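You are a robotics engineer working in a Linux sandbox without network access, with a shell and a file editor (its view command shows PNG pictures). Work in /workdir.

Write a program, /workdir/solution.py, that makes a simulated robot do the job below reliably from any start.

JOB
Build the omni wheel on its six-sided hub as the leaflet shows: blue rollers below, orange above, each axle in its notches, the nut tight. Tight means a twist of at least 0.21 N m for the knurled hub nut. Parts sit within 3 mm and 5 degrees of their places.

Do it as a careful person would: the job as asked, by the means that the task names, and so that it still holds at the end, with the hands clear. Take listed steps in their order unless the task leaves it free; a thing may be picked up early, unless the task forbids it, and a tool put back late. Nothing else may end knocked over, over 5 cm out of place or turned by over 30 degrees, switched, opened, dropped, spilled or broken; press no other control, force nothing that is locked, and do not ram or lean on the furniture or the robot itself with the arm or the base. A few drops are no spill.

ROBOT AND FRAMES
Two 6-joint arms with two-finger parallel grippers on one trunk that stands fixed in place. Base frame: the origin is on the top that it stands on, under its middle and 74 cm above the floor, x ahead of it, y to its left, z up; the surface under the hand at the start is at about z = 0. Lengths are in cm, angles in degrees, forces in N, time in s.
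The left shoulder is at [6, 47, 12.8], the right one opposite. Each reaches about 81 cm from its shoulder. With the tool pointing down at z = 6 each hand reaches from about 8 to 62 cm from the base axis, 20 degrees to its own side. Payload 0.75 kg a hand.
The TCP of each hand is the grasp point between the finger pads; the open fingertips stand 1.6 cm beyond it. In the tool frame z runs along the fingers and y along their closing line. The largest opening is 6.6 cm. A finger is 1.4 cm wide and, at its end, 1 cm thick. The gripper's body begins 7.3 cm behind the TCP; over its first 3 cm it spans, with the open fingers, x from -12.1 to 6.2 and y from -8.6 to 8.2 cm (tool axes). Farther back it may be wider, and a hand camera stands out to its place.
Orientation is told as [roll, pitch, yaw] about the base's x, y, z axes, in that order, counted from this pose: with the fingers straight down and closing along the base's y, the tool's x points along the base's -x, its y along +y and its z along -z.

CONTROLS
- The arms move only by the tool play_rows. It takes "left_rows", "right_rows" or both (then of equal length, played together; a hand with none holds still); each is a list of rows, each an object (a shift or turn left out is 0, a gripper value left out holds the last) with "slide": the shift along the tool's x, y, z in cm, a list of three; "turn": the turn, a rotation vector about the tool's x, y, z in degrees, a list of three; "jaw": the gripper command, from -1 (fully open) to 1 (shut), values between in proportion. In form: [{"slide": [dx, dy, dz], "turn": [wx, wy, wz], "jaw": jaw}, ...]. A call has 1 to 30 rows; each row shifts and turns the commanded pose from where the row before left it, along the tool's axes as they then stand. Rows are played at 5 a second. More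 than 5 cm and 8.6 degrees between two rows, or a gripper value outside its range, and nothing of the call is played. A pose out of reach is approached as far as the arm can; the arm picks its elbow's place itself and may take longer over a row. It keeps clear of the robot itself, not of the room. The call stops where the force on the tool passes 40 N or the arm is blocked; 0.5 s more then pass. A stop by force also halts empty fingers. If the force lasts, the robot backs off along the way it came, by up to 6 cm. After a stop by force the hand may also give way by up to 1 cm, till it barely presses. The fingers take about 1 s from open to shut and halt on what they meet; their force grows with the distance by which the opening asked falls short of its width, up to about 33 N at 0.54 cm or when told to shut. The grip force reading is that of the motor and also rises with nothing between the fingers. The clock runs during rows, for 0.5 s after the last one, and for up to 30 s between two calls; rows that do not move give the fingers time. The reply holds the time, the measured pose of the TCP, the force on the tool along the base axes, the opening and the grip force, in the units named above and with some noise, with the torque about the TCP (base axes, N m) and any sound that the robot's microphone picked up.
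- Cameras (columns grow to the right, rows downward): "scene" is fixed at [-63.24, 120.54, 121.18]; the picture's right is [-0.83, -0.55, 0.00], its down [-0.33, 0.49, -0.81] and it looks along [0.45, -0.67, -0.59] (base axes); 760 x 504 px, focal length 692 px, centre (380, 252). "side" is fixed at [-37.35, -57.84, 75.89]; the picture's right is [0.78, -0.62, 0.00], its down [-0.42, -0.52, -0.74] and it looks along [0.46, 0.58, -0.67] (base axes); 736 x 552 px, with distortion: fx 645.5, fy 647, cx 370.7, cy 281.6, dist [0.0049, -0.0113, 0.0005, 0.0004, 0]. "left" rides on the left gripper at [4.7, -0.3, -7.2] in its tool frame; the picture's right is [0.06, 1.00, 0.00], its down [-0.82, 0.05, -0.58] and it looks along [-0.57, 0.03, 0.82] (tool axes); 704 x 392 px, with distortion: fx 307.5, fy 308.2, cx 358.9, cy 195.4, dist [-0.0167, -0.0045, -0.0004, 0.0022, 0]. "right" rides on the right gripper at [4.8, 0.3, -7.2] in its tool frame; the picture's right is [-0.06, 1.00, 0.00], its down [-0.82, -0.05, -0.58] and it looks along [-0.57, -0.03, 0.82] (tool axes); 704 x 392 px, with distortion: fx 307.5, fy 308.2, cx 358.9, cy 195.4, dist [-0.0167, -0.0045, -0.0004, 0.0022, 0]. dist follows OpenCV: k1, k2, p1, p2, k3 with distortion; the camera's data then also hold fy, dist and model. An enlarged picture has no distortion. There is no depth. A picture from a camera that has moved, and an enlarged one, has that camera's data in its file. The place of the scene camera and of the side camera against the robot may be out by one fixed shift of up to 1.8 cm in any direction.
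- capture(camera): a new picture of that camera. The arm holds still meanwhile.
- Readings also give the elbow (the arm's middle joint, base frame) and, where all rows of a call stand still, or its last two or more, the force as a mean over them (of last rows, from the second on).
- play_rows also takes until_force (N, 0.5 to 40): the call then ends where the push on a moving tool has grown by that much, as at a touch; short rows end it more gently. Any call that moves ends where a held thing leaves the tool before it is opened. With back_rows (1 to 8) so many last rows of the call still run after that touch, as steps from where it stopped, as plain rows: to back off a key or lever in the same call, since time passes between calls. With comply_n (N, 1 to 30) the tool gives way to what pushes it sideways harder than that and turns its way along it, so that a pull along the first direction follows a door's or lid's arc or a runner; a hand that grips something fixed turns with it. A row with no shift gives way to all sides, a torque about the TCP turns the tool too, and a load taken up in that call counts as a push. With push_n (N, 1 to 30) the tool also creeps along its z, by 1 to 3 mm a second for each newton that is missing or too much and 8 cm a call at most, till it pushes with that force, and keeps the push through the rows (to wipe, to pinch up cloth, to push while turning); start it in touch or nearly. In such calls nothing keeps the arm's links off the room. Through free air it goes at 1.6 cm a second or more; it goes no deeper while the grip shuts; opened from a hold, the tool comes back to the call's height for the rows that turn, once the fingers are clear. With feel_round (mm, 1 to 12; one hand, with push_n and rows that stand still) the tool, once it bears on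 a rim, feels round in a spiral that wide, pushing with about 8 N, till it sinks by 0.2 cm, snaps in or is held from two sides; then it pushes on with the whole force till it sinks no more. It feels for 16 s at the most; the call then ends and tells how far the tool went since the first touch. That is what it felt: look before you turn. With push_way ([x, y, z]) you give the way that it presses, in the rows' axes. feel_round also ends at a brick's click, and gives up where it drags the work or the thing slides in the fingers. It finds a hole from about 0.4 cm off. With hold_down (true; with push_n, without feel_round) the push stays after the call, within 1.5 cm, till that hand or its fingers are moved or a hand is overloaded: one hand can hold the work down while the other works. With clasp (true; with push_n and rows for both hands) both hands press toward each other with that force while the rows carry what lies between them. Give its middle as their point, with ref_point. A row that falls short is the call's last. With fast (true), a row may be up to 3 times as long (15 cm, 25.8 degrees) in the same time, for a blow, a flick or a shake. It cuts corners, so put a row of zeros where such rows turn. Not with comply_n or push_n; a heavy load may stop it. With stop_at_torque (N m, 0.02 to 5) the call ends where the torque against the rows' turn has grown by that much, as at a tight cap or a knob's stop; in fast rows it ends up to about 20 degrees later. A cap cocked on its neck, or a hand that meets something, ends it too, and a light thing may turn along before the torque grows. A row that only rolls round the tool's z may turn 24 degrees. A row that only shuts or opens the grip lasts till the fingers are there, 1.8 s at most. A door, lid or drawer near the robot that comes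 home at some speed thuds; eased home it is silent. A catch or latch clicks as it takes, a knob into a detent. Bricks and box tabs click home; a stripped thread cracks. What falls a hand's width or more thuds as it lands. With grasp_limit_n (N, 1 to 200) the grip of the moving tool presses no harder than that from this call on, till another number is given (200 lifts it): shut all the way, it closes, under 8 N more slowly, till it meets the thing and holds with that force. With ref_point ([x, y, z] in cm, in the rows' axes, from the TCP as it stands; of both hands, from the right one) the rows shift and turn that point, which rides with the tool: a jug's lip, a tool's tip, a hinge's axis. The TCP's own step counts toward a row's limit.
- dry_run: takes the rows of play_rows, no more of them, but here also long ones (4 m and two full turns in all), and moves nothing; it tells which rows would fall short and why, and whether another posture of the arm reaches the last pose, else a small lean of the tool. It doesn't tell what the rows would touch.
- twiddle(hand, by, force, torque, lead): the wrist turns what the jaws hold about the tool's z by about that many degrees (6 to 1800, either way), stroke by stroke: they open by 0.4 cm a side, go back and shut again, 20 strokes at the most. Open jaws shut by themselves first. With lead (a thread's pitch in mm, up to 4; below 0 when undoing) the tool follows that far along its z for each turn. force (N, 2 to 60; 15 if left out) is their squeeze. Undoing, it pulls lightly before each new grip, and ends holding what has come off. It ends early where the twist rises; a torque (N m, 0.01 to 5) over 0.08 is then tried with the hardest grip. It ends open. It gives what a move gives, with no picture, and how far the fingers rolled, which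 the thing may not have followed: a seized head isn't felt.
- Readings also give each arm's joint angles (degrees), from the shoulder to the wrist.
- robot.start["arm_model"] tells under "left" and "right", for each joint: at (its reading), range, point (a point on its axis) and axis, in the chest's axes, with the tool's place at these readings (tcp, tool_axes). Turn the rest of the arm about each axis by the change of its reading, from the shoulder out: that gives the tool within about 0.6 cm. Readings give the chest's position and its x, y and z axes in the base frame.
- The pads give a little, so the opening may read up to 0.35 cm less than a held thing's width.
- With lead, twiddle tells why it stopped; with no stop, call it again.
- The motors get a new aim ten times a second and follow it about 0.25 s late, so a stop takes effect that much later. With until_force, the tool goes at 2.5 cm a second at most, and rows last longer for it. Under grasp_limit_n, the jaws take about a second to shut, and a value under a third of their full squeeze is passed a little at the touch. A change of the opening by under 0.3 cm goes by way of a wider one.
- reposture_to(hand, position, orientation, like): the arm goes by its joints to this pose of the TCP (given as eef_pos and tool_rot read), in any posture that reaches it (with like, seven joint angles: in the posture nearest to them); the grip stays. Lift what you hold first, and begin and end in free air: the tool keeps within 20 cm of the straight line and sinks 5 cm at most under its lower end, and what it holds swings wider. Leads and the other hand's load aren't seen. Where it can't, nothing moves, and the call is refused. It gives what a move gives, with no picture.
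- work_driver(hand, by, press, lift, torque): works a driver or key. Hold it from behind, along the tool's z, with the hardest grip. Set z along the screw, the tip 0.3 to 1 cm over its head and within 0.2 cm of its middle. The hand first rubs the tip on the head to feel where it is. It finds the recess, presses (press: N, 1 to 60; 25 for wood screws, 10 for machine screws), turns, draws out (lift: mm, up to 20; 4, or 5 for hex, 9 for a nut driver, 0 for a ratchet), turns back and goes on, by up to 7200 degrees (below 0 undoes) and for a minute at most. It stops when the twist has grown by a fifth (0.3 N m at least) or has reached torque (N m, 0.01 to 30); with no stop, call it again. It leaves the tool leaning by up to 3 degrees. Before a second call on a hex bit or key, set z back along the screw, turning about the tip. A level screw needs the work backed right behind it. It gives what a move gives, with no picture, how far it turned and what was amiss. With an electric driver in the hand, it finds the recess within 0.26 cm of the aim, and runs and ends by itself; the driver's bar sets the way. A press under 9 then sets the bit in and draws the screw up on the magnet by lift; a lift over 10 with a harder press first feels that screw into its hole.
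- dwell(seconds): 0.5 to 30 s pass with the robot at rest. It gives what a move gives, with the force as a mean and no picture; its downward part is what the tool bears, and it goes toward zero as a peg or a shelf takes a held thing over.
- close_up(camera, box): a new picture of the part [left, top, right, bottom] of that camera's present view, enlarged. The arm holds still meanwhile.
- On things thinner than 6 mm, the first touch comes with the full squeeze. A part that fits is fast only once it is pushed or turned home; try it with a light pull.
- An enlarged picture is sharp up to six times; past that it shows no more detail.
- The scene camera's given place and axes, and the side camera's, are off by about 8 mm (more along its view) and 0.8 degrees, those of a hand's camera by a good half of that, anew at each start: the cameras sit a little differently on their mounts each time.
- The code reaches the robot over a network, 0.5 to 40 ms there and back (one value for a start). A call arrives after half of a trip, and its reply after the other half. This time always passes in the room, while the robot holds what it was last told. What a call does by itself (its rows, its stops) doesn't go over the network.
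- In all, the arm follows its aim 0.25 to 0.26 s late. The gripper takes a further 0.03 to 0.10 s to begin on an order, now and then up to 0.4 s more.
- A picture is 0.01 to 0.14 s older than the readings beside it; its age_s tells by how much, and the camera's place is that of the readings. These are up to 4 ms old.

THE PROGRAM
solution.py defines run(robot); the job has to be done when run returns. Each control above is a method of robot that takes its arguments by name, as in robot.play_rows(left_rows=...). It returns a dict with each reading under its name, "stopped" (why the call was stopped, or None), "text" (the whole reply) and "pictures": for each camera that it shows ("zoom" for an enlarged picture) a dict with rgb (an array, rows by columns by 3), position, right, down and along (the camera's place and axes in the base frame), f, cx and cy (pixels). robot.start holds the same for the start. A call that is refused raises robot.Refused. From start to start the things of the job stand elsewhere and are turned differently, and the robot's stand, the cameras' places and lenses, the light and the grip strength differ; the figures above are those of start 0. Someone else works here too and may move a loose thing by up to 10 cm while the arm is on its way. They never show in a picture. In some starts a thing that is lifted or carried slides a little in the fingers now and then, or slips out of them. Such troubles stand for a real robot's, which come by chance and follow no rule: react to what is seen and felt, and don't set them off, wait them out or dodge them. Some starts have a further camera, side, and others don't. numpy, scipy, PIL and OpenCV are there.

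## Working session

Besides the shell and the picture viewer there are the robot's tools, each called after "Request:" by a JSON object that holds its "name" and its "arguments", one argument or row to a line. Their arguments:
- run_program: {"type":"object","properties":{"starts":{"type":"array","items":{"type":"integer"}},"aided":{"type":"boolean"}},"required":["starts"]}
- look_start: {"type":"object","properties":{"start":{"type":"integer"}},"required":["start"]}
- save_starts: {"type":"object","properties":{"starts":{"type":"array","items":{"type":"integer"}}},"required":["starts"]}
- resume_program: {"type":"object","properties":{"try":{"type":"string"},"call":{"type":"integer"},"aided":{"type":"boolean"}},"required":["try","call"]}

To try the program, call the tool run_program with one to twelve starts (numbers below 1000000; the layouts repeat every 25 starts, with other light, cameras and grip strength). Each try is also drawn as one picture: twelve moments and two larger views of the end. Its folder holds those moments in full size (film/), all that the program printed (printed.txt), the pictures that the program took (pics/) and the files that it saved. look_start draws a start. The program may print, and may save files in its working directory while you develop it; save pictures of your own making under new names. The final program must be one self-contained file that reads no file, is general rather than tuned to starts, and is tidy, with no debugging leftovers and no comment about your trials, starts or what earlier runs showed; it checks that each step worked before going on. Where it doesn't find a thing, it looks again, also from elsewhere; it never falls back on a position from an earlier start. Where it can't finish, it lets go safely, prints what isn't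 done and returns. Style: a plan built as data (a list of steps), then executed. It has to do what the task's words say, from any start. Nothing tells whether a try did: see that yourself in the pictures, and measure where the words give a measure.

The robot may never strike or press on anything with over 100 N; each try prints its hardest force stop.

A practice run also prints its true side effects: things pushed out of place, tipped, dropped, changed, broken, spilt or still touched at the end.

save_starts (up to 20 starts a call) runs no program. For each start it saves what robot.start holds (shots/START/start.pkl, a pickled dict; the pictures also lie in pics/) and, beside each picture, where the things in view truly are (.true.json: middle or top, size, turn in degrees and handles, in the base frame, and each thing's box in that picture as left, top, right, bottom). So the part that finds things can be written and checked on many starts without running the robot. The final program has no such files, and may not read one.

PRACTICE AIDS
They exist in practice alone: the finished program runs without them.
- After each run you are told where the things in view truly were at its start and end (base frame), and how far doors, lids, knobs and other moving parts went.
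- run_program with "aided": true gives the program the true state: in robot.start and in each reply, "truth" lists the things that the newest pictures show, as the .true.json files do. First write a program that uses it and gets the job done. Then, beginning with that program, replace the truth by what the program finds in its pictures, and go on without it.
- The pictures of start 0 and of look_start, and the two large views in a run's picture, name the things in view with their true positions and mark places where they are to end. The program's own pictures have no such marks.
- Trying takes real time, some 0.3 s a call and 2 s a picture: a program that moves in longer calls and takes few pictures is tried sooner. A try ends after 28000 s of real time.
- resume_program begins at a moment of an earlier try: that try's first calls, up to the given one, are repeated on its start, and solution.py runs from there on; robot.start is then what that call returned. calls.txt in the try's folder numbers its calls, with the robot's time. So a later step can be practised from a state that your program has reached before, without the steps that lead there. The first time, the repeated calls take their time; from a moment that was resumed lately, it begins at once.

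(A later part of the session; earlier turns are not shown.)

```bash
cd /workdir; cat src/a_geom.py src/b_shapes.py
```

```text
import collections
import copy
import itertools

import cv2
import numpy as np
from scipy.spatial.transform import Rotation

cv2.setNumThreads(1)
UP = np.array([0.0, 0.0, 1.0])


# ---------------------------------------------------------------- poses

def unit(v):
    return v / np.maximum(np.linalg.norm(v, axis=-1, keepdims=True), 1e-12)


def turn(vector):
    """Rotation matrix of a rotation vector in degrees."""
    return cv2.Rodrigues(np.radians(vector))[0]


def turn_of(matrix):
    return np.degrees(Rotation.from_matrix(matrix).as_rotvec())


def pose(place=(0, 0, 0), axes=None):
    out = np.eye(4)
    out[:3, 3] = place
    if axes is not None:
        out[:3, :3] = axes
    return out


def flat(x=0.0, y=0.0, z=0.0, yaw=0.0):
    return pose((x, y, z), turn([0, 0, yaw]))


def inverse(a):
    return pose(-a[:3, :3].T @ a[:3, 3], a[:3, :3].T)


def carry(a, points):
    return np.asarray(points) @ a[:3, :3].T + a[:3, 3]


def nudged(a, step):
    """The pose shifted by step[:3] and turned about its own origin by step[3:], in the outer axes."""
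    return pose(a[:3, 3] + step[:3], turn(step[3:]) @ a[:3, :3])


def gap(a, b):
    """The step that takes pose b to pose a."""
    return np.r_[a[:3, 3] - b[:3, 3], turn_of(a[:3, :3] @ b[:3, :3].T)]


def yaw_of(a):
    return np.degrees(np.arctan2(a[1, 0], a[0, 0]))


def tilt_of(a):
    return np.degrees(np.arccos(np.clip(a[2, 2], -1, 1)))


def wrap(angle, period=360.0):
    return (angle + period / 2) % period - period / 2


def raised(a, height):
    return pose((0, 0, height)) @ a


# ---------------------------------------------------------------- shapes of the parts

def line_samples(a, b, normal, spacing=0.16):
    """Rows of [point, tangent, outward direction] along a straight edge."""
    a, b = np.array(a, float), np.array(b, float)
    count = max(1, int(round(np.linalg.norm(b - a) / spacing)))
    points = a + np.outer((np.arange(count) + 0.5) / count, b - a)
    return np.hstack([points, np.tile(np.r_[unit(b - a), unit(np.array(normal, float))], (count, 1))])


def moved_samples(a, rows):
    return np.hstack([carry(a, rows[:, :3]), rows[:, 3:6] @ a[:3, :3].T, rows[:, 6:] @ a[:3, :3].T])


class Prism:
    """Closed outlines (solid on their left) drawn up from z0 to z1."""
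    CELL, HALF = 0.02, 5.3

    def __init__(self, outlines, z0, z1, top=True, foot=True, upright=True):
        self.z0, self.z1 = z0, z1
        side = int(2 * self.HALF / self.CELL)
        self.mask = np.zeros((side, side), np.uint8)
        cv2.fillPoly(self.mask, [np.round(((o + self.HALF) / self.CELL - 0.5) * 8).astype(np.int32)
                                 for o in outlines], 1, shift=3)
        rows = []
        for outline in outlines:
            for before, a, b in zip(np.roll(outline, 1, 0), outline, np.roll(outline, -1, 0)):
                out, out_before = (unit(np.array([d[1], -d[0], 0])) for d in (b - a, a - before))
                if top:
                    rows.append(line_samples([*a, z1], [*b, z1], out + UP))
                if foot:
                    rows.append(line_samples([*a, z0], [*b, z0], out + 0.1 * UP, 0.3))
                if upright and out @ out_before < 0.8:
                    rows.append(line_samples([*a, z0], [*a, z1], out + out_before, 0.25))
        self.rows = np.vstack(rows)

    def edges(self, eye):
        return self.rows

    def holds(self, points):
        inside = (points[:, 2] > self.z0) & (points[:, 2] < self.z1)
        cells = np.clip(((points[inside, :2] + self.HALF) / self.CELL).astype(int), 0, len(self.mask) - 1)
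        inside[inside] = self.mask[cells[:, 1], cells[:, 0]] > 0
        return inside


class Lathe:
    """A profile of (z, radius) turned about z; the rings listed show as edges."""

    def __init__(self, profile, rings, bore=0.0, spacing=0.12):
        self.z, self.r = np.array(profile, float).T
        self.bore, self.spacing = bore, spacing
        rows = [np.zeros((0, 9))]
        for z, r, outward, upward in rings:
            angle = np.linspace(0, 2 * np.pi, max(12, int(2 * np.pi * r / spacing)), endpoint=False)
            radial = np.c_[np.cos(angle), np.sin(angle), 0 * angle]
            rows.append(np.hstack([r * radial + z * UP, np.cross(UP, radial), unit(outward * radial + upward * UP)]))
        self.rows = np.vstack(rows)

    def edges(self, eye):
        rows = [self.rows]
        for z0, z1, r0, r1 in zip(self.z, self.z[1:], self.r, self.r[1:]):
            slope = (r1 - r0) / (z1 - z0)
            cosine = (r0 + slope * (eye[2] - z0)) / max(np.hypot(eye[0], eye[1]), 1e-6)
            if abs(cosine) < 1 and z1 - z0 > self.spacing:
                for angle in np.arctan2(eye[1], eye[0]) + np.arccos(cosine) * np.array([-1, 1]):
                    radial = np.array([np.cos(angle), np.sin(angle), 0])
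                    rows.append(line_samples(r0 * radial + z0 * UP, r1 * radial + z1 * UP,
                                             radial - slope * UP, self.spacing))
        return np.vstack(rows)

    def holds(self, points):
        radius = np.hypot(points[:, 0], points[:, 1])
        return (radius < np.interp(points[:, 2], self.z, self.r, left=0, right=0)) & (radius >= self.bore)


class Wire:
    """Bare edges that hide nothing."""

    def __init__(self, rows):
        self.rows = np.vstack(rows)

    def edges(self, eye):
        return self.rows

    def holds(self, points):
        return np.zeros(len(points), bool)


class Screen:
    """A shape that hides what lies behind it and shows no edges of its own."""

    def __init__(self, shape):
        self.holds = shape.holds

    def edges(self, eye):
        return np.zeros((0, 9))


class Group:
    """Shapes at their poses in one frame."""

    def __init__(self, members):
        self.members = [(shape, at, inverse(at)) for shape, at in members]

    def edges(self, eye):
        return np.vstack([moved_samples(at, shape.edges(carry(back, eye))) for shape, at, back in self.members])

    def holds(self, points):
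        return np.any([shape.holds(carry(back, points)) for shape, at, back in self.members], axis=0)


def six_times(points):
    return np.vstack([np.array(points) @ turn([0, 0, 60 * k])[:2, :2].T for k in range(6)])


def hexagon(apothem, yaw=0.0):
    """Hexagon with a flat toward the given direction."""
    angle = np.radians(yaw + 30 + 60 * np.arange(6))
    return apothem / np.cos(np.pi / 6) * np.c_[np.cos(angle), np.sin(angle)]


PLATE_RADIUS, CARRIER, COVER, HOLE_APOTHEM = 5.0, 1.6, 0.82, 0.86
BOSS_RADIUS, BOSS_HALF, KNEE_RADIUS, POCKET_HALF = 1.6, 0.54, 2.9, 1.35
ORBIT, NOTCH_HALF, NOTCH_END, NOTCH_DEPTH = 4.05, 0.24, 1.96, 0.55
FLANGE_RADIUS, FLANGE_TOP, POST_APOTHEM, POST_TOP = 2.9, 0.8, 0.82, 5.1
NECK_APOTHEM, NECK_TOP, STUD_RADIUS, STUD_TOP, THREAD_PITCH = 0.565, 5.5, 0.4, 6.9, 0.125
ROLLER_RADIUS, AXLE_RADIUS, AXLE_HALF = 1.1, 0.2, 1.85
NUT_RADIUS, FLUTE_RADIUS, BORE_RADIUS, NUT_HEIGHT = 1.62, 1.53, 0.44, 1.4


def star_outline(notched):
    """Outline of a six-armed plate with a roller pocket toward +x."""
    side = [(BOSS_RADIUS, BOSS_HALF), (KNEE_RADIUS, POCKET_HALF)]
    if notched:
        side += [(ORBIT - NOTCH_HALF, POCKET_HALF), (ORBIT - NOTCH_HALF, NOTCH_END),
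                 (ORBIT + NOTCH_HALF, NOTCH_END), (ORBIT + NOTCH_HALF, POCKET_HALF)]
    corner = np.arcsin(POCKET_HALF / PLATE_RADIUS)
    arc = [(PLATE_RADIUS * np.cos(a), PLATE_RADIUS * np.sin(a)) for a in np.linspace(corner, np.pi / 3 - corner, 6)]
    other = (np.array(side) * [1, -1])[::-1] @ turn([0, 0, 60])[:2, :2].T
    return six_times(np.vstack([side, arc, other]))


def plate(z0, z1, yaw, notched):
    """A six-armed plate whose pockets stand at yaw from the flats of its hole."""
    hole = hexagon(HOLE_APOTHEM, -yaw)[::-1]
    if not notched:
        return [(Prism([star_outline(False), hole], z0, z1), flat(yaw=yaw))]
    floor = z1 - NOTCH_DEPTH
    return [(Prism([star_outline(False), hole], z0, floor, top=False), flat(yaw=yaw)),
            (Prism([star_outline(True), hole], floor, z1, foot=False), flat(yaw=yaw))]


def hub_parts():
    flange = Lathe([(0, FLANGE_RADIUS), (FLANGE_TOP, FLANGE_RADIUS)],
                   [(FLANGE_TOP - 0.04, FLANGE_RADIUS - 0.03, 1, 1), (0.05, FLANGE_RADIUS, 1, 0)])
    post = Prism([hexagon(POST_APOTHEM)], FLANGE_TOP, POST_TOP)
    low, high = hexagon(POST_APOTHEM), hexagon(NECK_APOTHEM)
    lead = Wire([line_samples([*a, POST_TOP], [*b, NECK_TOP], [*a, 1], 0.1) for a, b in zip(low, high)]
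                + [line_samples([*a, NECK_TOP], [*b, NECK_TOP], UP, 0.1) for a, b in zip(high, np.roll(high, 1, 0))])
    cone = Lathe([(POST_TOP, POST_APOTHEM - 0.02), (NECK_TOP, NECK_APOTHEM - 0.02)], [], spacing=9)
    stud = Lathe([(NECK_TOP, STUD_RADIUS), (STUD_TOP - 0.1, STUD_RADIUS), (STUD_TOP, STUD_RADIUS - 0.1)],
                 [(STUD_TOP, STUD_RADIUS - 0.1, 1, 2)])
    return flange, post, lead, cone, stud


def roller_shape():
    """A barrel on its axle, along x."""
    _, shoulder, face = half = [(0.4, ROLLER_RADIUS), (1.11, 0.98), (1.21, 0.865)]
    rings = [(side * z, r, 1, side * slant) for (z, r), slant in ((face, 2), (shoulder, 0.5)) for side in (-1, 1)]
    barrel = Lathe([(-z, r) for z, r in half[::-1]] + half, rings, spacing=0.08)
    axle = Lathe([(side * (AXLE_HALF - 0.1), AXLE_RADIUS) for side in (-1, 1)], [], spacing=0.08)
    along_x = pose(axes=turn([0, 90, 0]))
    return Group([(barrel, along_x), (axle, along_x)])


def nut_shape():
    angle = np.radians(np.arange(0, 360, 20)[:, None] + [-2.5, 2.5, 7.5, 12.5]).ravel()
    rim = np.tile([NUT_RADIUS, NUT_RADIUS, FLUTE_RADIUS, FLUTE_RADIUS], 18)[:, None] * np.c_[np.cos(angle), np.sin(angle)]
    bore = BORE_RADIUS * np.c_[np.cos(angle), np.sin(angle)][::-2]
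    return Prism([rim, bore], 0, NUT_HEIGHT, foot=False, upright=False)


FINGER_SHELL = np.array([0.38, 0.0, -0.08])


def finger_edges(opening):
    """The fingers' outlines as their own camera sees them."""
    rows = []
    for side in (-1, 1):
        near, far = np.array([[0.505, side * opening / 2, 0], [-0.505, side * opening / 2, 0]]) + FINGER_SHELL
        back = near + [0, side * 0.15, 0]
        rows += [line_samples(near, far, UP, 0.05),
                 line_samples(back, back + 2.5 * np.array([0.207, side * 0.436, -1]), UP, 0.08),
                 line_samples(far, far + 2.5 * np.array([-0.329, side * 0.089, -1]), UP, 0.08)]
    return Wire(rows)


def finger_bodies(opening):
    """Convex bodies that cover the fingers in their own camera's picture."""
    corners = np.array([[0.51, 0, 0], [0.51, 0.15, 0], [-0.51, 0, 0], [1.65, 2.45, -5.3], [1.9, 12, -5.3],
                        [-3.15, 0.7, -8], [-3.15, 12, -8]]) + FINGER_SHELL + [0, opening / 2, 0]
    return [corners, corners * [1, -1, 1]]


def build_shapes():
    flange, post, lead, cone, stud = hub_parts()
    return {
        'hub': Group([(shape, pose()) for shape in (flange, post, lead, cone, stud)]),
        'post': Group([(shape, pose()) for shape in (post, lead, cone, stud)]),
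        'stud': Group([(shape, pose()) for shape in (Screen(post), cone, stud)]),
        'lower carrier': Group(plate(0, CARRIER, 0, True)),
        'middle carrier': Group(plate(0, COVER, 0, False) + plate(COVER, COVER + CARRIER, 30, True)),
        'star cover': Group(plate(0, COVER, 30, False)),
        'roller': roller_shape(),
        'nut': nut_shape(),
    }
```

```bash
cd /workdir; cat src/c_fit.py src/d_arm.py
```

```text
# ---------------------------------------------------------------- pictures and edge fitting

def camera_pose(picture):
    axes = np.c_[picture['right'], picture['down'], picture['along']]
    return pose(picture['position'], Rotation.from_matrix(axes).as_matrix())


class View:
    """An undistorted picture with its lens."""

    def __init__(self, picture):
        self.rgb = picture['rgb']
        self.f = picture['f']
        self.centre = np.array([picture['cx'], picture['cy']]) - 0.5
        self.tone = cv2.GaussianBlur(self.rgb.astype(np.float32), (0, 0), 0.9)
        self.free = np.zeros(self.rgb.shape[:2], bool)
        self.free[4:-4, 4:-4] = True

    def tinted(self):
        """The same view with light and shade played down against colour."""
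        other = copy.copy(self)
        other.tone = 1.5 * self.tone - 1.3 * self.tone.mean(2, keepdims=True)
        return other

    def without(self, bodies, margin=4):
        """The same view less what convex bodies (points in the camera's frame) cover."""
        covered = np.zeros(self.free.shape, np.uint8)
        for points in bodies:
            outline = cv2.convexHull(np.clip(self.pixels(points), -20000, 20000).astype(np.int32))
            cv2.fillConvexPoly(covered, outline, 1)
        other = copy.copy(self)
        other.free = self.free & (cv2.dilate(covered, np.ones((2 * margin + 1,) * 2)) == 0)
        return other

    def pixels(self, points):
        return self.centre + self.f * points[..., :2] / np.maximum(points[..., 2:], 0.3)

    def rays(self, pixels):
        slopes = (np.asarray(pixels, float) - self.centre) / self.f
        return np.concatenate([slopes, np.ones_like(slopes[..., :1])], -1)

    def shows(self, pixels):
        height, width = self.free.shape
        u, v = np.clip(np.round(pixels), 0, [width - 1, height - 1]).astype(int).T
        return self.free[v, u]

    def sample(self, pixels, image=None):
        pixels = pixels.astype(np.float32)
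        return cv2.remap(self.tone if image is None else image, pixels[..., 0], pixels[..., 1],
                         cv2.INTER_LINEAR, borderMode=cv2.BORDER_REPLICATE)


RAY_STEPS = np.cumsum(np.minimum(0.05 * 1.15 ** np.arange(40), 0.3))


def unhidden(points, at, others):
    """Which points of a frame at a pose in the camera are hidden by none of the (shape, pose) pairs."""
    way, clear = unit(inverse(at)[:3, 3] - points), np.ones(len(points), bool)
    for steps in np.split(RAY_STEPS, [3, 12, 24]):
        for shape, shape_at in others:
            path = (points[clear, None] + steps[:, None] * way[clear, None]).reshape(-1, 3)
            clear[clear] = ~shape.holds(carry(inverse(shape_at) @ at, path)).reshape(-1, len(steps)).any(1)
    return clear


def visible_edges(view, shape, at, others=()):
    """The edge samples of a shape at a pose in the camera's frame that nothing hides."""
    eye = inverse(at)[:3, 3]
    rows = shape.edges(eye)
    end_on = np.abs(np.sum(unit(eye - rows[:, :3]) * rows[:, 3:6], 1)) > 0.97
    rows = rows[view.shows(view.pixels(carry(at, rows[:, :3]))) & ~end_on]
    return rows[unhidden(rows[:, :3] + 0.035 * rows[:, 6:], at, [(shape, at), *others])]


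def edge_lines(view, rows, at):
    """Camera-frame points of edge samples, their pixels and the edges' normals in the picture."""
    points = carry(at, rows[:, :3])
    pixels = view.pixels(points)
    along = unit(view.pixels(points + 0.01 * rows[:, 3:6] @ at[:3, :3].T) - pixels)
    return points, pixels, np.c_[-along[:, 1], along[:, 0]]


def edge_candidates(view, pixels, normals, reach):
    """Offsets and strengths of the four clearest edges across each sample."""
    offsets = np.arange(-np.ceil(reach) - 2, np.ceil(reach) + 3)
    across = pixels[:, None] + offsets[:, None] * normals[:, None]
    aside = 1.5 * np.c_[normals[:, 1], -normals[:, 0]][:, None]
    left, middle, right = (view.sample(across + k * aside) for k in (-1, 0, 1))
    profile = (left + middle + right) / 3
    slope = np.linalg.norm(profile[:, 2:] - profile[:, :-2], axis=2) / 2
    skew = np.linalg.norm(right - left, axis=2)[:, 2:-2] / 3
    before, peak, after = slope[:, :-2], slope[:, 1:-1], slope[:, 2:]
    found = (peak > before) & (peak >= after) & (skew < 0.5 * peak + 0.5)
    where = offsets[2:-2] + 0.5 * (before - after) / np.minimum(before - 2 * peak + after, -1e-6)
    faint = 1.6 + profile[:, 2:-2].mean(2) / 70
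    strength = np.where(found, peak ** 2 / (peak ** 2 + faint ** 2), 0)
    best = np.argsort(-strength, 1)[:, :4]
    return np.take_along_axis(np.where(found, where, 0), best, 1), np.take_along_axis(strength, best, 1)


def pixel_rates(view, points, normals):
    """How far each edge moves along its normal in the picture for a shift of its point."""
    return view.f / points[:, 2:] * np.c_[normals, -np.sum(normals * points[:, :2], 1) / points[:, 2]]


def edge_weights(offsets, strengths, width):
    likely = strengths * np.exp(-0.5 * (offsets / width) ** 2)
    total = likely.sum(1)
    return (likely * offsets).sum(1) / np.maximum(total, 1e-9), total / (total + 0.25)


class Fit:
    """A shape's pose in the camera's frame, how well the picture bears it out, and how surely."""

    def __init__(self, at, score, count, information):
        self.at, self.score, self.count, self.information = at, score, count, information


def fit_shape(view, shape, guess, prior, reach=0.3, others=(), anchor=None):
    """Pull a shape onto the edges of a picture, from up to reach (cm) off; prior holds it near anchor."""
    at, anchor = guess, guess if anchor is None else anchor
    scale = view.f / max(guess[2, 3], 3.0)
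    width, information, weights = max(reach * scale / 2, 1.2), np.zeros((6, 6)), np.zeros(1)
    widths = np.r_[np.geomspace(width, 1.2, 2 + int(2 * np.log2(width / 1.2))), 1.2]
    for index, width in enumerate(widths):
        if index in (0, len(widths) // 2, len(widths) - 2):
            rows = visible_edges(view, shape, at, others)
        if len(rows) < 20:
            return Fit(guess, 0.0, 0, np.zeros((6, 6)))
        points, pixels, normals = edge_lines(view, rows, at)
        offsets, strengths = edge_candidates(view, pixels, normals, 2.5 * width)
        rates = pixel_rates(view, points, normals)
        rates = np.hstack([rates, np.radians(np.cross(points - at[:3, 3], rates))])
        step, noise = np.zeros(6), len(rows) / 40 * max(width / 2, 0.6) ** 2
        for _ in range(4):
            misses, weights = edge_weights(offsets - (rates @ step)[:, None], strengths, width)
            information = (rates * weights[:, None]).T @ rates / noise
            pull = rates.T @ (weights * misses) / noise + prior @ (gap(anchor, at) - step)
            step += np.linalg.solve(information + prior, pull)
        at = nudged(at, step)
    return Fit(at, weights.mean() / 0.8, len(rows), information)


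def spread_about(axes, shifts, turns):
    """Covariance of a pose with spreads (cm, degrees) along and about the given axes."""
    both = np.kron(np.eye(2), axes)
    return both @ np.diag(np.square(np.r_[shifts, turns], dtype=float)) @ both.T


def plan_view(view, camera, height, middle, half, per_cm):
    """The picture laid flat on a level plane: edge directions (doubled angle), and the plane's corner."""
    ticks = np.arange(-int(half * per_cm), int(half * per_cm) + 1) / per_cm
    ground = np.stack(np.broadcast_arrays(middle[0] + ticks[None], middle[1] + ticks[:, None], height), -1)
    pixels = view.pixels(carry(inverse(camera), ground))
    distance = np.linalg.norm(camera[:3, 3] - [middle[0], middle[1], height])
    smooth = cv2.GaussianBlur(view.tone, (0, 0), max(0.3, 0.4 * view.f / distance / per_cm))
    image = view.sample(pixels, smooth)
    gx, gy = (cv2.Sobel(image, cv2.CV_32F, *order) / 8 for order in ((1, 0), (0, 1)))
    field = np.stack([(gx * gx - gy * gy).sum(2), (2 * gx * gy).sum(2)], -1)
    field /= np.linalg.norm(field, axis=2, keepdims=True) + 25
    field *= view.shows(pixels.reshape(-1, 2)).reshape(pixels.shape[:2])[..., None]
    return cv2.GaussianBlur(field, (0, 0), 0.8), ground[0, 0, :2]


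def match_outline(view, camera, rows, height, middle, reach, yaws, per_cm=7.0):
    """Best places (score, x, y, yaw) for level edge samples within reach of a point."""
    radius = int(np.abs(rows[:, :2]).max() * 1.1 * per_cm) + 2
    field, corner = plan_view(view, camera, height, middle, reach + radius / per_cm, per_cm)
    scores = []
    for yaw in yaws:
        turned = moved_samples(flat(yaw=yaw), rows)
        u, v = (np.round(turned[:, :2] * per_cm).astype(int) + radius).T
        doubled = 2 * np.arctan2(turned[:, 4], turned[:, 3]) + np.pi
        template = np.zeros((2 * radius + 1, 2 * radius + 1, 2), np.float32)
        np.add.at(template, (v, u), np.c_[np.cos(doubled), np.sin(doubled)] / len(rows))
        scores.append(cv2.matchTemplate(field, template, cv2.TM_CCORR))
    scores, found = np.array(scores), []
    for _ in range(3):
        k, v, u = np.unravel_index(scores.argmax(), scores.shape)
        found.append((scores[k, v, u], *(corner + (np.array([u, v]) + radius) / per_cm), yaws[k]))
        scores[:, max(0, v - 7):v + 8, max(0, u - 7):u + 8] = -1
    return found


# ---------------------------------------------------------------- arms

class Trouble(Exception):
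    """Something did not go as planned; the step may be tried again."""


class Stopped(Trouble):
    """The robot ended a move early."""


JOINTS = [0, 1, 3, 4, 5, 6]
FINGERS_DOWN = np.diag([-1.0, 1.0, -1.0])
FINGERTIPS = np.array([0.0, 0.0, 1.72])
FULL_OPENING = 6.6
# N m per degree that a joint is held off its command
JOINT_STIFFNESS = np.radians([43, 265, 227, 10.4, 37, 10.4])


def pointing_down(x, y, z, yaw, pitch=0.0):
    return pose((x, y, z), turn([0, 0, yaw]) @ FINGERS_DOWN @ turn([0, pitch, 0]))


def jaw_for(opening):
    return float(np.clip(1 - 2 * opening / FULL_OPENING, -1, 1))


class Chain:
    """An arm's kinematics as the robot tells them."""

    def __init__(self, start, side):
        model = start['arm_model'][side]
        chest = pose(start['chest position'], np.array(start['chest axes']).T)
        self.rest = np.array(model['at'])[JOINTS]
        self.ranges = np.array(model['range'])[JOINTS]
        self.points = carry(chest, np.array(model['point'])[JOINTS])
        self.axes = unit(np.array(model['axis'])[JOINTS]) @ chest[:3, :3].T
        self.tool = chest @ pose(model['tcp'], Rotation.from_matrix(np.array(model['tool_axes']).T).as_matrix())

    def place(self, joints):
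        """The tool's pose and its rates per degree of each joint."""
        at, points, axes = np.eye(4), [], []
        for point, axis, angle in zip(self.points, self.axes, joints - self.rest):
            points.append(carry(at, point))
            axes.append(at[:3, :3] @ axis)
            spin = turn(axis * angle)
            at = at @ pose(point - spin @ point, spin)
        at = at @ self.tool
        return at, np.hstack([np.radians(np.cross(axes, at[:3, 3] - points)), axes]).T

    def solve(self, target, near):
        joints = np.array(near, float)
        at, rates = self.place(joints)
        joints[5] += wrap(yaw_of(target) - yaw_of(at)) * np.sign(rates[5, 5])
        for _ in range(40):
            at, rates = self.place(joints)
            miss = gap(target, at)
            if np.abs(miss).max() < 1e-4:
                joints[5] = wrap(joints[5])
                return joints
            step = np.linalg.lstsq(rates, miss, rcond=None)[0]
            joints += step * min(1, 12 / np.abs(step).max())
        raise Trouble('a pose is out of reach')


class Lag:
    """Learns how far each soft joint comes to rest behind its command, from its load and last direction."""

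    def __init__(self):
        self.gains = np.array([[0, 1, 0.2, 0], [0, 1, 0.3, 0.38], [0, 1, 0.2, 0.2],
                               [0, 1, 0.08, 0], [0, 1, 0.08, 0], [0, 1, 0.2, 0]])
        self.spreads = np.tile(np.diag(np.square([0.15, 0.25, 0.1, 0.1])), (6, 1, 1))

    @staticmethod
    def causes(levers, directions):
        return np.c_[np.ones(6), levers, directions, directions * np.abs(levers)]

    def expect(self, levers, directions):
        return np.sum(self.gains * self.causes(levers, directions), 1)

    def learn(self, levers, directions, lags):
        for k in np.flatnonzero(np.abs(directions) == 1):
            causes = self.causes(levers, directions)[k]
            self.spreads[k] += np.diag(np.square([0.03, 0.02, 0.01, 0.01]))
            shared = self.spreads[k] @ causes
            gain = shared / (causes @ shared + 0.13 ** 2)
            self.gains[k] += gain * np.clip(lags[k] - self.gains[k] @ causes, -0.6, 0.6)
            self.spreads[k] -= np.outer(gain, shared)


class Hand:
    """One arm. Its poses are those of the point between the fingertips, corrected for the arm's errors."""
    # joint offsets, sag of shoulder and elbow, fingertips and camera on the tool
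    ERROR_SPREADS = np.r_[1, 1, 1, 1.5, 2.5, 2.5, 1, 1, 0.15, 0.1, 0.15, 0.5, 0.4, 0.5, 0.5, 0.5, 0.5]

    def __init__(self, robot, side, slot):
        self.robot, self.side, self.slot = robot, side, slot
        self.sign = 1 if side == 'left' else -1
        self.chain, self.lag = Chain(robot.start, side), Lag()
        self.errors = np.zeros(len(self.ERROR_SPREADS))
        self.read(robot.start)
        self.command, self.aligned, self.joints_at_look = self.reading, False, self.joints
        self.calibrated, self.load, self.width = False, None, 0.0
        self.mount = inverse(self.reading) @ camera_pose(robot.start['pictures'][side])

    def read(self, reply):
        angles = Rotation.from_euler('xyz', reply[self.side + '_tool_rot'], degrees=True)
        self.reading = pose(reply[self.side + '_eef_pos'], angles.as_matrix() @ FINGERS_DOWN)
        self.joints = self.chain.solve(self.reading, np.array(reply[self.side + '_joint angles'])[JOINTS])
        self.opening, self.just_read = reply[self.side + '_gripper_width'], True
        return reply

    def bend(self, joints, errors):
        """What the joints' true angles have beyond their readings."""
        levers = self.chain.place(joints)[1][2]
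        return errors[:6] + np.r_[0, errors[6:8] * (levers[1:3] + 0.6), 0, 0, 0]

    def true_pose(self, joints, errors):
        return self.chain.place(joints + self.bend(joints, errors))[0] @ pose(FINGERTIPS + errors[8:11])

    def true_mount(self, errors):
        return pose(-FINGERTIPS - errors[8:11]) @ nudged(self.mount, errors[11:])

    @property
    def at(self):
        return self.true_pose(self.joints, self.errors)

    @property
    def camera(self):
        return self.at @ self.true_mount(self.errors)

    @property
    def roll_axis(self):
        """Where the wrist's roll axis passes the fingertips, in their frame."""
        return -(FINGERTIPS + self.errors[8:11]) * [1, 1, 0]

    def joints_for(self, target, near):
        bent = self.chain.solve(target @ pose(-FINGERTIPS - self.errors[8:11]), near)
        return bent - self.bend(bent - self.errors[:6], self.errors)

    def leg(self, start, end, turning, pace, angle_pace):
        """Commands along a straight line, with the yaw going round the way that the wrist can."""
        yaw = turning + wrap(yaw_of(end) - yaw_of(start) - turning)
        lean = turn_of(turn([0, 0, -yaw]) @ end[:3, :3] @ start[:3, :3].T)
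        shift = end[:3, 3] - start[:3, 3]
        count = int(max(np.linalg.norm(shift) / pace, (abs(yaw) + np.linalg.norm(lean)) / angle_pace)) + 1
        return [pose(start[:3, 3] + s * shift, turn([0, 0, s * yaw]) @ turn(s * lean) @ start[:3, :3])
                for s in np.arange(1, count + 1) / count]

    def route(self, targets, paces, angle_pace=8.0, pause=False):
        """Commands through the targets, and the joints' directions on the last leg."""
        commands, joints = [self.command], self.joints
        for target, pace in zip(targets, paces):
            before, joints = joints, self.joints_for(target, joints)
            if np.any(joints < self.chain.ranges[:, 0] + 4) or np.any(joints > self.chain.ranges[:, 1] - 4):
                raise Trouble('a joint would be at its end')
            rates = self.chain.place(joints)[1]
            directions = np.clip((joints - before) / 0.1, -1, 1)
            lags = self.lag.expect(rates[2], directions)
            if len(commands) == 1:
                present = self.chain.solve(self.command, before) - before
                short = np.abs(joints - before) < 0.8
                further = np.where(directions * (lags - present) > 0, np.abs(directions), 0)
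                lags = np.where(short, present + further * (lags - present), lags)
            commands += self.leg(commands[-1], self.chain.place(joints + lags)[0],
                                 rates[5] @ (joints - before), pace, angle_pace)
            commands += commands[-1:] if pause else []
        return commands[1:], directions

    def rows(self, commands):
        """Rows that follow the commands, and the command that they leave."""
        rows, at = [], self.command
        for command in commands:
            step = inverse(at) @ command
            slide, spin = np.round(step[:3, 3], 2), np.round(turn_of(step[:3, :3]), 1)
            rows.append({'slide': slide.tolist(), 'turn': spin.tolist()})
            at = at @ pose(slide, turn(spin))
        return rows, at

    def can_reach(self, targets):
        try:
            rows = self.rows(self.route(targets, [40.0] * len(targets), 50.0)[0])[0]
        except Trouble:
            return False
        return 'fall short' not in self.robot.dry_run(**{self.side + '_rows': rows})['text']

    def play(self, rows, **options):
        for first in range(0, len(rows), 30):
            reply = self.read(self.robot.play_rows(**{self.side + '_rows': rows[first:first + 30]}, **options))
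            if reply['stopped']:
                self.command, self.aligned = self.reading, False
                raise Stopped(reply['stopped'])
        return reply

    def move(self, *targets, pace=4.0, last_pace=0.8, opening=None, free=True):
        """Go through the targets, pausing at each."""
        commands, directions = self.route(targets, [pace] * (len(targets) - 1) + [last_pace], pause=True)
        rows, self.command = self.rows(commands)
        if opening is not None:
            rows[0]['jaw'] = jaw_for(opening)
        self.play(rows)
        if free or np.linalg.norm((self.at - targets[-1])[:3, 3]) < 0.3:
            lags = self.chain.solve(self.command, self.joints) - self.joints
            self.lag.learn(self.chain.place(self.joints)[1][2], directions, lags)

    def land(self, target, rise, sideways, height, tries=4):
        """Come down to a pose, again from above while the hand stops too far off it."""
        for attempt in range(tries):
            if attempt:
                self.move(raised(target, rise))
            self.move(target, free=False)
            miss = gap(self.at, target)
            if np.hypot(*miss[:2]) < sideways * (1 + 0.2 * attempt) and abs(miss[2]) < height:
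                return True
        return False

    def sink(self, depth, pace=0.4):
        """Go on straight down, which leaves every joint dragging as it did."""
        rows, self.command = self.rows(self.leg(self.command, raised(self.command, -depth), 0, pace, 8))
        self.play(rows + [{}])

    def roll(self, angle, pace=20.0, **options):
        """Turn the wrist alone, clockwise as seen from behind the hand."""
        count = int(np.ceil(abs(angle) / pace))
        rows, self.command = self.rows([self.command @ flat(yaw=angle * (k + 1) / count) for k in range(count)])
        self.play(rows, **options)

    def holding_command(self, force):
        """The command under which the hand stays where it is and bears straight down with a force."""
        levers = self.chain.place(self.joints)[1][2]
        torques = -force * np.degrees(levers) / 100
        return self.chain.place(self.joints + self.lag.expect(levers, np.zeros(6)) + torques / JOINT_STIFFNESS)[0]

    def press(self, force):
        rows, self.command = self.rows(self.leg(self.command, self.holding_command(force), 0, 0.6, 8))
        self.play(rows + [{}])

    def open_to(self, opening):
        self.play([{'jaw': jaw_for(opening)}, {}])

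    def align_command(self):
        """Go by the joints to where the hand is, so that the commanded pose is known exactly."""
        self.command = self.holding_command(0)
        angles = Rotation.from_matrix(self.command[:3, :3] @ FINGERS_DOWN).as_euler('xyz', degrees=True)
        self.read(self.robot.reposture_to(hand=self.side, position=self.command[:3, 3].tolist(),
                                          orientation=angles.tolist()))
        self.aligned = True
```

```bash
cd /workdir; cat src/e_world.py src/f_sight.py
```

```text
# ---------------------------------------------------------------- what is where

TRAY_FLOOR = 0.44
SHAPES = build_shapes()


class Kind:
    """A sort of part. Its frame lies in its underside, or in a roller's middle with x along the axle."""

    def __init__(self, name, shape, colour, radius, top, period, rest):
        self.name, self.shape, self.colour = name, SHAPES[shape], colour
        self.radius, self.top, self.period, self.rest = radius, top, period, rest
        self.small, self.rolls = radius < 2, shape == 'roller'
        if not self.small:
            rows = self.shape.edges(50 * UP)
            self.outline = rows[(np.abs(rows[:, 2] - top) < 0.05) & (np.hypot(*rows[:, :2].T) > 1.2)]

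    def nearest_like(self, at, other):
        """Of the poses in which the part looks the same, the one nearest to another."""
        if self.rolls:
            axle = at[:3, 0] * np.sign(at[:3, 0] @ other[:3, 0])
            across = unit(np.cross(other[:3, 2], axle))
            return pose(at[:3, 3], np.c_[axle, across, np.cross(axle, across)])
        yaw = yaw_of(inverse(at) @ other)
        return at @ flat(yaw=yaw - wrap(yaw, self.period))


HUB = Kind('hub', 'hub', 'grey', 2.9, FLANGE_TOP, 60, 0.0)
LOWER = Kind('lower carrier', 'lower carrier', 'black', 5.0, CARRIER, 60, TRAY_FLOOR)
MIDDLE = Kind('middle carrier', 'middle carrier', 'white', 5.0, CARRIER + COVER, 60, TRAY_FLOOR)
STAR = Kind('star cover', 'star cover', 'green', 5.0, COVER, 60, TRAY_FLOOR)
BLUE = Kind('blue roller', 'roller', 'blue', 1.85, ROLLER_RADIUS, 180, TRAY_FLOOR + ROLLER_RADIUS)
ORANGE = Kind('orange roller', 'roller', 'orange', 1.85, ROLLER_RADIUS, 180, TRAY_FLOOR + ROLLER_RADIUS)
NUT = Kind('hub nut', 'nut', 'red', 1.62, NUT_HEIGHT, 20, TRAY_FLOOR)
POCKET_YAW = {LOWER: 0, MIDDLE: 30, STAR: 30}
# the rollers' poses in the wheel's frame, with y toward the hub
SEATS = {kind: [flat(yaw=POCKET_YAW[carrier] + 60 * k) @ flat(ORBIT, 0, top - NOTCH_DEPTH + AXLE_RADIUS, 90)
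                for k in range(6)]
         for kind, carrier, top in ((BLUE, LOWER, FLANGE_TOP + LOWER.top),
                                    (ORANGE, MIDDLE, FLANGE_TOP + LOWER.top + MIDDLE.top))}


class Thing:
    """A part at its pose in the base frame or, while a hand holds it, in that hand's frame."""

    def __init__(self, kind, at, slot):
        self.kind, self.shape, self.at, self.slot = kind, kind.shape, at, slot
        self.holder, self.level = None, 0.0

    @property
    def place(self):
        return self.at if self.holder is None else self.holder.at @ self.at

    def bounds(self, margin=0.0):
        """Base-frame points round the thing."""
        kind, angle = self.kind, np.radians(np.arange(0, 360, 30))
        ring = (kind.radius + margin) * np.c_[np.cos(angle), np.sin(angle), 0 * angle]
        heights = (0, STUD_TOP if kind is HUB else kind.top)
        return carry(self.place, np.vstack([ring + heights[0] * UP, ring * (0.3 if kind is HUB else 1) + heights[1] * UP]))


class Wheel(Thing):
    """The hub with what has been put on it. It has the kind and the yaw of its uppermost plate."""

    def __init__(self, slot):
        super().__init__(HUB, pose(), slot)
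        self.plates, self.rollers, self.twist = [], {BLUE: set(), ORANGE: set()}, 0.0
        self.rebuild()

    def rebuild(self):
        stack = [HUB] + self.plates
        self.kind, self.height = stack[-1], sum(kind.top for kind in stack)
        self.level = self.height - self.kind.top
        self.bare = self.shape = HUB.shape
        if self.plates:
            self.plate = Group([(self.kind.shape, flat(z=self.level))])
            self.bare = Group([(SHAPES['stud'], pose()), (self.plate, pose())])
            kind = BLUE if self.kind is LOWER else ORANGE
            self.shape = Group([(self.bare, pose())] + [(Screen(kind.shape), SEATS[kind][k]) for k in self.rollers[kind]])

    def bounds(self, margin=0.0):
        return super().bounds(margin) + self.level * UP


def has_colour(tone, colour, usual):
    """Which pixels have a colour; usual is the brightness of the surroundings."""
    r, g, b = np.moveaxis(tone, -1, 0)
    blueness, redness = (b - r) / (b + r + 30), (r - g) / (r + g + 30)
    plain = (np.abs(blueness) < 0.25) & (np.abs(redness) < 0.15)
    return {'blue': blueness > 0.33,
            'orange': (blueness < -0.45) & (redness > 0.12) & (g - b > 0.2 * (r - b)),
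            'red': (redness > 0.33) & (g - b < 0.2 * (r - b)),
            'green': (redness < -0.2) & (g > b),
            'black': plain & (g < 0.55 * usual),
            'white': plain & (g > 0.8 * usual),
            'grey': plain}[colour]


class Belief:
    """A Kalman filter over both arms' errors and the poses of the wheel and of the part in work."""
    WHEEL, PART, SIZE = slice(34, 40), slice(40, 46), 46

    def __init__(self, robot):
        self.hands = [Hand(robot, 'left', slice(0, 17)), Hand(robot, 'right', slice(17, 34))]
        self.things = {}
        self.covariance = np.diag(np.square(np.r_[Hand.ERROR_SPREADS, Hand.ERROR_SPREADS, np.ones(12)]))

    def adopt(self, thing, shifts, turns):
        """Start afresh with a thing, within spreads along and about its own axes."""
        self.things[thing.slot.start] = thing
        self.covariance[thing.slot] = self.covariance[:, thing.slot] = 0
        self.loosen(thing, shifts, turns)

    def loosen(self, thing, shifts, turns):
        self.covariance[thing.slot, thing.slot] += spread_about(thing.at[:3, :3], shifts, turns)

    def allow_for_travel(self, hand):
        travel = np.abs(hand.joints - hand.joints_at_look)
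        joints = np.arange(6) + hand.slot.start
        self.covariance[joints, joints] += np.array([1, 1, 1, 2, 2, 4]) * 2e-4 * np.minimum(travel, 50)
        hand.joints_at_look = hand.joints

    def seen(self, hand, thing, change):
        errors = hand.errors + change[hand.slot]
        at = thing.at if thing.slot is None else nudged(thing.at, change[thing.slot])
        if thing.holder is None:
            at = inverse(hand.true_pose(hand.joints, errors)) @ at
        return inverse(hand.true_mount(errors)) @ at

    def expect(self, hand, thing):
        """A thing's pose in the hand's camera, its rates to the state, and its covariance."""
        at, rates = self.seen(hand, thing, np.zeros(self.SIZE)), np.zeros((6, self.SIZE))
        for k in np.r_[hand.slot, thing.slot or hand.slot.start]:
            rates[:, k] = gap(self.seen(hand, thing, 1e-3 * np.eye(self.SIZE)[k]), at) / 1e-3
        noise = (0.025, 0.12) if thing.holder is None else (0.01, 0.1)
        return at, rates, rates @ self.covariance @ rates.T + np.diag(np.repeat(np.square(noise), 3))

    def correct(self, expected, fit):
        at, rates, spread = expected
        gain = self.covariance @ rates.T @ np.linalg.inv(spread)
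        change = gain @ gap(fit.at, at)
        self.covariance -= gain @ (spread - np.linalg.inv(np.linalg.inv(spread) + fit.information)) @ gain.T
        self.covariance = (self.covariance + self.covariance.T) / 2
        for hand in self.hands:
            hand.errors += change[hand.slot]
        for thing in self.things.values():
            thing.at = nudged(thing.at, change[thing.slot])


# ---------------------------------------------------------------- looking

REACHABLE = np.array([[-9.0, 36.0], [-46.0, 46.0]])
EASEL_LEAN = 0.4
SURE, ENOUGH = 0.74, 0.5
GRIPPER_CORNERS = np.array([[x, side * y, z] for side in (-1, 1) for x, y, z in [
    (-2.6, 8.7, -9.0), (2.6, 8.7, -9.0), (-12.2, 3.0, -9.0), (6.3, 1.3, -8.4), (0, 4.3, 0)]])


class Sight(Belief):
    """Finds the parts with the hands' cameras and keeps the filter up to date."""

    def __init__(self, robot):
        super().__init__(robot)
        self.robot, self.wheel, self.easel = robot, None, None

    def picture(self, hand, points=None, fingers=False):
        """A new picture, enlarged to just hold some base-frame points."""
        lens = self.robot.start['pictures'][hand.side]
        size = np.array(lens['rgb'].shape[1::-1])
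        low, high = np.zeros(2), size
        if points is not None:
            seen = carry(inverse(hand.camera), points)
            pixels = lens['f'] * seen[:, :2] / np.maximum(seen[:, 2:], 2) + [lens['cx'], lens['cy']]
            low = np.clip(pixels.min(0), 0, size * 0.75)
            high = np.clip(pixels.max(0), low + size * 0.25, size)
        box = np.r_[low, high].astype(int).tolist()
        if not hand.just_read:
            hand.read(self.robot.dwell(seconds=0.5))
        view, hand.just_read = View(self.robot.close_up(camera=hand.side, box=box)['pictures']['zoom']), False
        self.allow_for_travel(hand)
        if fingers:
            return view
        return view.without([carry(inverse(hand.true_mount(hand.errors)), body) for body in finger_bodies(hand.opening)])

    def measure_fingers(self, hand):
        """Learn how the camera sits against the fingers."""
        fingers = Thing(HUB, pose(), None)
        fingers.holder = hand
        view = self.picture(hand, carry(hand.at, [[1.6, -5.3, 0], [1.6, 5.3, 0], [-2, 0, -2]]), fingers=True)
        at, _, spread = expected = self.expect(hand, fingers)
        shifts = sorted(itertools.product((0, -0.55, 0.55, -1.1, 1.1), repeat=3), key=np.linalg.norm)
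        for shift in shifts[:80]:
            guess = nudged(at, np.r_[shift, 0, 0, 0])
            fit = fit_shape(view, finger_edges(hand.opening), guess, np.linalg.inv(spread), 0.3, anchor=at)
            if fit.score > 0.93:
                self.correct(expected, fit)
                return True
        return False

    def colour_share(self, view, thing, at, others):
        """How much of a thing's upper face has its colour, where it would lie at a pose in the camera's frame."""
        kind, angle = thing.kind, np.radians(np.arange(0, 360, 60))
        if kind.rolls:
            points = np.array([[x, y, 0.55] for x in (-0.6, 0, 0.6) for y in (-0.35, 0.35)])
        else:
            angle += np.radians(POCKET_YAW.get(kind, 0) + 30)
            height = kind.top + thing.level
            points = np.vstack([np.c_[r * np.cos(angle), r * np.sin(angle), 0 * angle + height]
                                for r in kind.radius * np.array([0.5, 0.65, 0.8, 0.92])])
        pixels = view.pixels(carry(at, points))
        pixels = pixels[view.shows(pixels) & unhidden(points, at, others)]
        if len(pixels) < 3 or (others and thing is self.wheel):
            return 1.0
        usual = np.median(view.tone[..., 1][view.free])
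        return has_colour(view.sample(pixels[None]), kind.colour, usual).mean()

    def fit(self, view, thing, guess, spread, reach, anchor=None, others=()):
        """Fit a thing's shape; the score drops where the colour is wrong."""
        fit = fit_shape(view.tinted() if thing.kind.small else view, thing.shape, guess, np.linalg.inv(spread),
                        reach, others, anchor)
        if fit.count:
            fit.score *= min(1.0, 0.4 + 1.5 * self.colour_share(view, thing, fit.at, others))
        return fit

    def blobs(self, hand, view, kind):
        """Places of small parts, by their colour."""
        mask = (has_colour(view.tone, kind.colour, 0) & view.free).astype(np.uint8)
        mask = cv2.morphologyEx(mask, cv2.MORPH_CLOSE, np.ones((3, 3)))
        for outline in cv2.findContours(mask, cv2.RETR_EXTERNAL, cv2.CHAIN_APPROX_SIMPLE)[0]:
            cv2.drawContours(mask, [outline], 0, 1, -1)
        depth, camera, found = cv2.distanceTransform(mask, cv2.DIST_L2, 5), hand.camera, []
        grid = np.dstack(np.indices(mask.shape)[::-1])
        while depth.max() > 4 and len(found) < 20:
            peak, size = np.array(np.unravel_index(depth.argmax(), depth.shape)[::-1]), depth.max()
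            near = np.linalg.norm(grid - peak, axis=2) < 1.8 * size
            ray = camera[:3, :3] @ view.rays(grid[near & (mask > 0)].mean(0))
            depth[near] = 0
            middle = 0 if kind.rolls else kind.top / 2
            for rest in [kind.rest] + ([self.wheel.height + 0.1] if self.wheel else []):
                distance = (rest + middle - camera[2, 3]) / min(ray[2], -0.2)
                place = camera[:3, 3] + distance * ray - middle * UP
                on_wheel = self.wheel and np.hypot(*(place - self.wheel.at[:3, 3])[:2]) < 5.5
                fitting = 0.5 < size * distance / view.f / (ROLLER_RADIUS if kind.rolls else kind.radius) < 1.5
                if fitting and (rest == kind.rest or on_wheel):
                    found.append(pose(place, turn([0, 0, -90 * hand.sign])))
        return found

    def leads(self, hand, view, thing, middle, reach):
        """Poses within reach of a point at which a picture suggests that a thing lies."""
        kind = thing.kind
        if kind.small:
            found = [at for at in self.blobs(hand, view, kind) if not self.is_fitted(hand, kind, at)]
        else:
            rest = 0.0 if isinstance(thing, Wheel) else kind.rest
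            matches = match_outline(view, hand.camera, kind.outline, rest + kind.top + thing.level, middle, reach,
                                    [0] if kind is HUB else np.arange(0, 60, 3))
            found = [flat(x, y, rest, yaw) for score, x, y, yaw in matches if score > 0.6 * matches[0][0]]
        return [at for at in found if np.hypot(*(at[:2, 3] - middle[:2])) < 1.5 * reach
                and np.all((at[:2, 3] > REACHABLE[:, 0]) & (at[:2, 3] < REACHABLE[:, 1]))
                and self.easel_room(at[None, :3, 3] * [1, 1, 0]) > 0.5]

    def is_fitted(self, hand, kind, at):
        """Whether the line of sight to a place passes through such a part that is on the wheel already."""
        eye = hand.camera[:3, 3]
        fitted = self.wheel.rollers.get(kind, ()) if self.wheel else ()
        places = [carry(self.wheel.at, SEATS[kind][k][:3, 3]) for k in fitted]
        return any(np.linalg.norm(np.cross(place - eye, unit(at[:3, 3] - eye))) < 1.7 for place in places)

    def recognise(self, hand, view, thing, leads, others=()):
        """The best fit that grows from any of the leads, in the camera's frame."""
        kind, best = thing.kind, Fit(pose(), 0.0, 0, None)
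        yaws = {180: [0, 18, -18, 36, -36, 54, -54, 72, -72, 90], 20: [0, 7, -7]}.get(kind.period, [0])
        for lead in leads:
            for yaw in ([0, 20, -20] if kind is HUB else yaws):
                guess = inverse(hand.camera) @ lead @ flat(yaw=yaw)
                fit = self.fit(view, thing, guess, spread_about(guess[:3, :3], [1, 1, 1], [3, 3, 10]), 0.4, None, others)
                best = max(best, fit, key=lambda f: f.score)
                if best.score > SURE and kind is not HUB:
                    return best
        return best

    def track(self, hand, view, thing, others=(), search=0.0):
        """Update the filter from a picture of a thing; with search (cm) it may have moved that far."""
        at, _, spread = expected = self.expect(hand, thing)
        deviations = np.sqrt(np.diag(spread))
        reach = 2.5 * (deviations[:3].max() + np.radians(deviations[3:].max()) * thing.kind.radius)
        fit = self.fit(view, thing, at, spread, np.clip(reach, 0.12, 0.45), at, others)
        if search and (fit.score < SURE or reach > 0.45):
            leads = self.leads(hand, view, thing, thing.place[:3, 3], search)
            found = self.recognise(hand, view, thing, leads, others)
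            if found.score > max(fit.score + 0.03, ENOUGH):
                guess = thing.kind.nearest_like(found.at, at)
                miss = gap(guess, at)
                if miss @ np.linalg.solve(spread + np.diag(np.repeat([0.05, 1.0], 3) ** 2), miss) > 30:
                    thing.at = nudged(thing.at, np.kron(np.eye(2), hand.camera[:3, :3]) @ miss * [1, 1, 0, 0, 0, 1])
                    self.loosen(thing, [1, 1, 0.2], [0.3, 0.3, 8])
                    at, _, spread = expected = self.expect(hand, thing)
                fit = self.fit(view, thing, guess, spread, 0.15, at, others)
        if fit.score < ENOUGH:
            return None
        self.correct(expected, fit)
        return fit

    def against_post(self, view, guess, others):
        """How far a plate lies above its seat and is turned on the post; guess is where the hub would be if neither."""
        prior = np.linalg.inv(spread_about(guess[:3, :3], [0.03, 0.03, 0.4], [0.4, 0.4, 5]))
        fit = max((fit_shape(view, SHAPES['post'], guess @ flat(z=-drop), prior, 0.15, others, guess)
                   for drop in (0, 0.25, 0.5)), key=lambda f: f.score)
        at = inverse(fit.at) @ guess
        return (at[2, 3], yaw_of(at)) if fit.score > 0.35 else (np.inf, 0.0)

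    def roller_is_home(self, view, kind, seat, wheel_at):
        """Whether a picture shows both ends of a roller's axle down in the notches of a seat."""
        guess = wheel_at @ seat
        spread = spread_about(guess[:3, :3], [0.12, 0.12, 0.15], [1, 3, 3])
        fit = self.fit(view, Thing(kind, pose(), None), guess, spread, 0.25, others=[(self.wheel.bare, wheel_at)])
        ends = carry(inverse(guess) @ fit.at, [[-1.55, 0, 0], [1.55, 0, 0]])
        return fit.score > 0.6 and np.all(np.abs(ends[:, 1:]) < [0.2, 0.25])

    def in_camera(self, hand, thing):
        return thing.shape, inverse(hand.camera) @ thing.place

    def measure_easel(self, hand, view):
        """Find the leaflet's lower edge: the line ahead at which the table's wood ends."""
        across, ahead = np.meshgrid(np.arange(-11, 11, 0.25), np.arange(18, 44, 0.2))
        warmth = (view.tone[..., 0] - view.tone[..., 2]) / (view.tone[..., 0] + view.tone[..., 2] + 30)
        best = 0.03
        for yaw in range(-25, 26, 2):
            points = np.dstack([ahead - across * np.tan(np.radians(yaw)), across, 0 * ahead])
            pixels = view.pixels(carry(inverse(hand.camera), points))
            shown = view.shows(pixels.reshape(-1, 2)).reshape(ahead.shape)
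            values = view.sample(pixels, warmth)
            drops = (np.clip(values[:-3] - values[3:], -0.15, 0.15) * (shown[:-3] & shown[3:])).mean(1)
            if drops.max() > best:
                best, self.easel = drops.max(), flat(ahead[drops.argmax() + 1, 0], 0, 0, yaw)
        return self.easel is not None

    def easel_room(self, points):
        """How far the nearest of some points stays in front of the leaflet."""
        if self.easel is None:
            return 99.0
        x, y, z = carry(inverse(self.easel), points).T
        return np.min(np.where(np.abs(y) < 33, EASEL_LEAN * z - x, 99.0))
```

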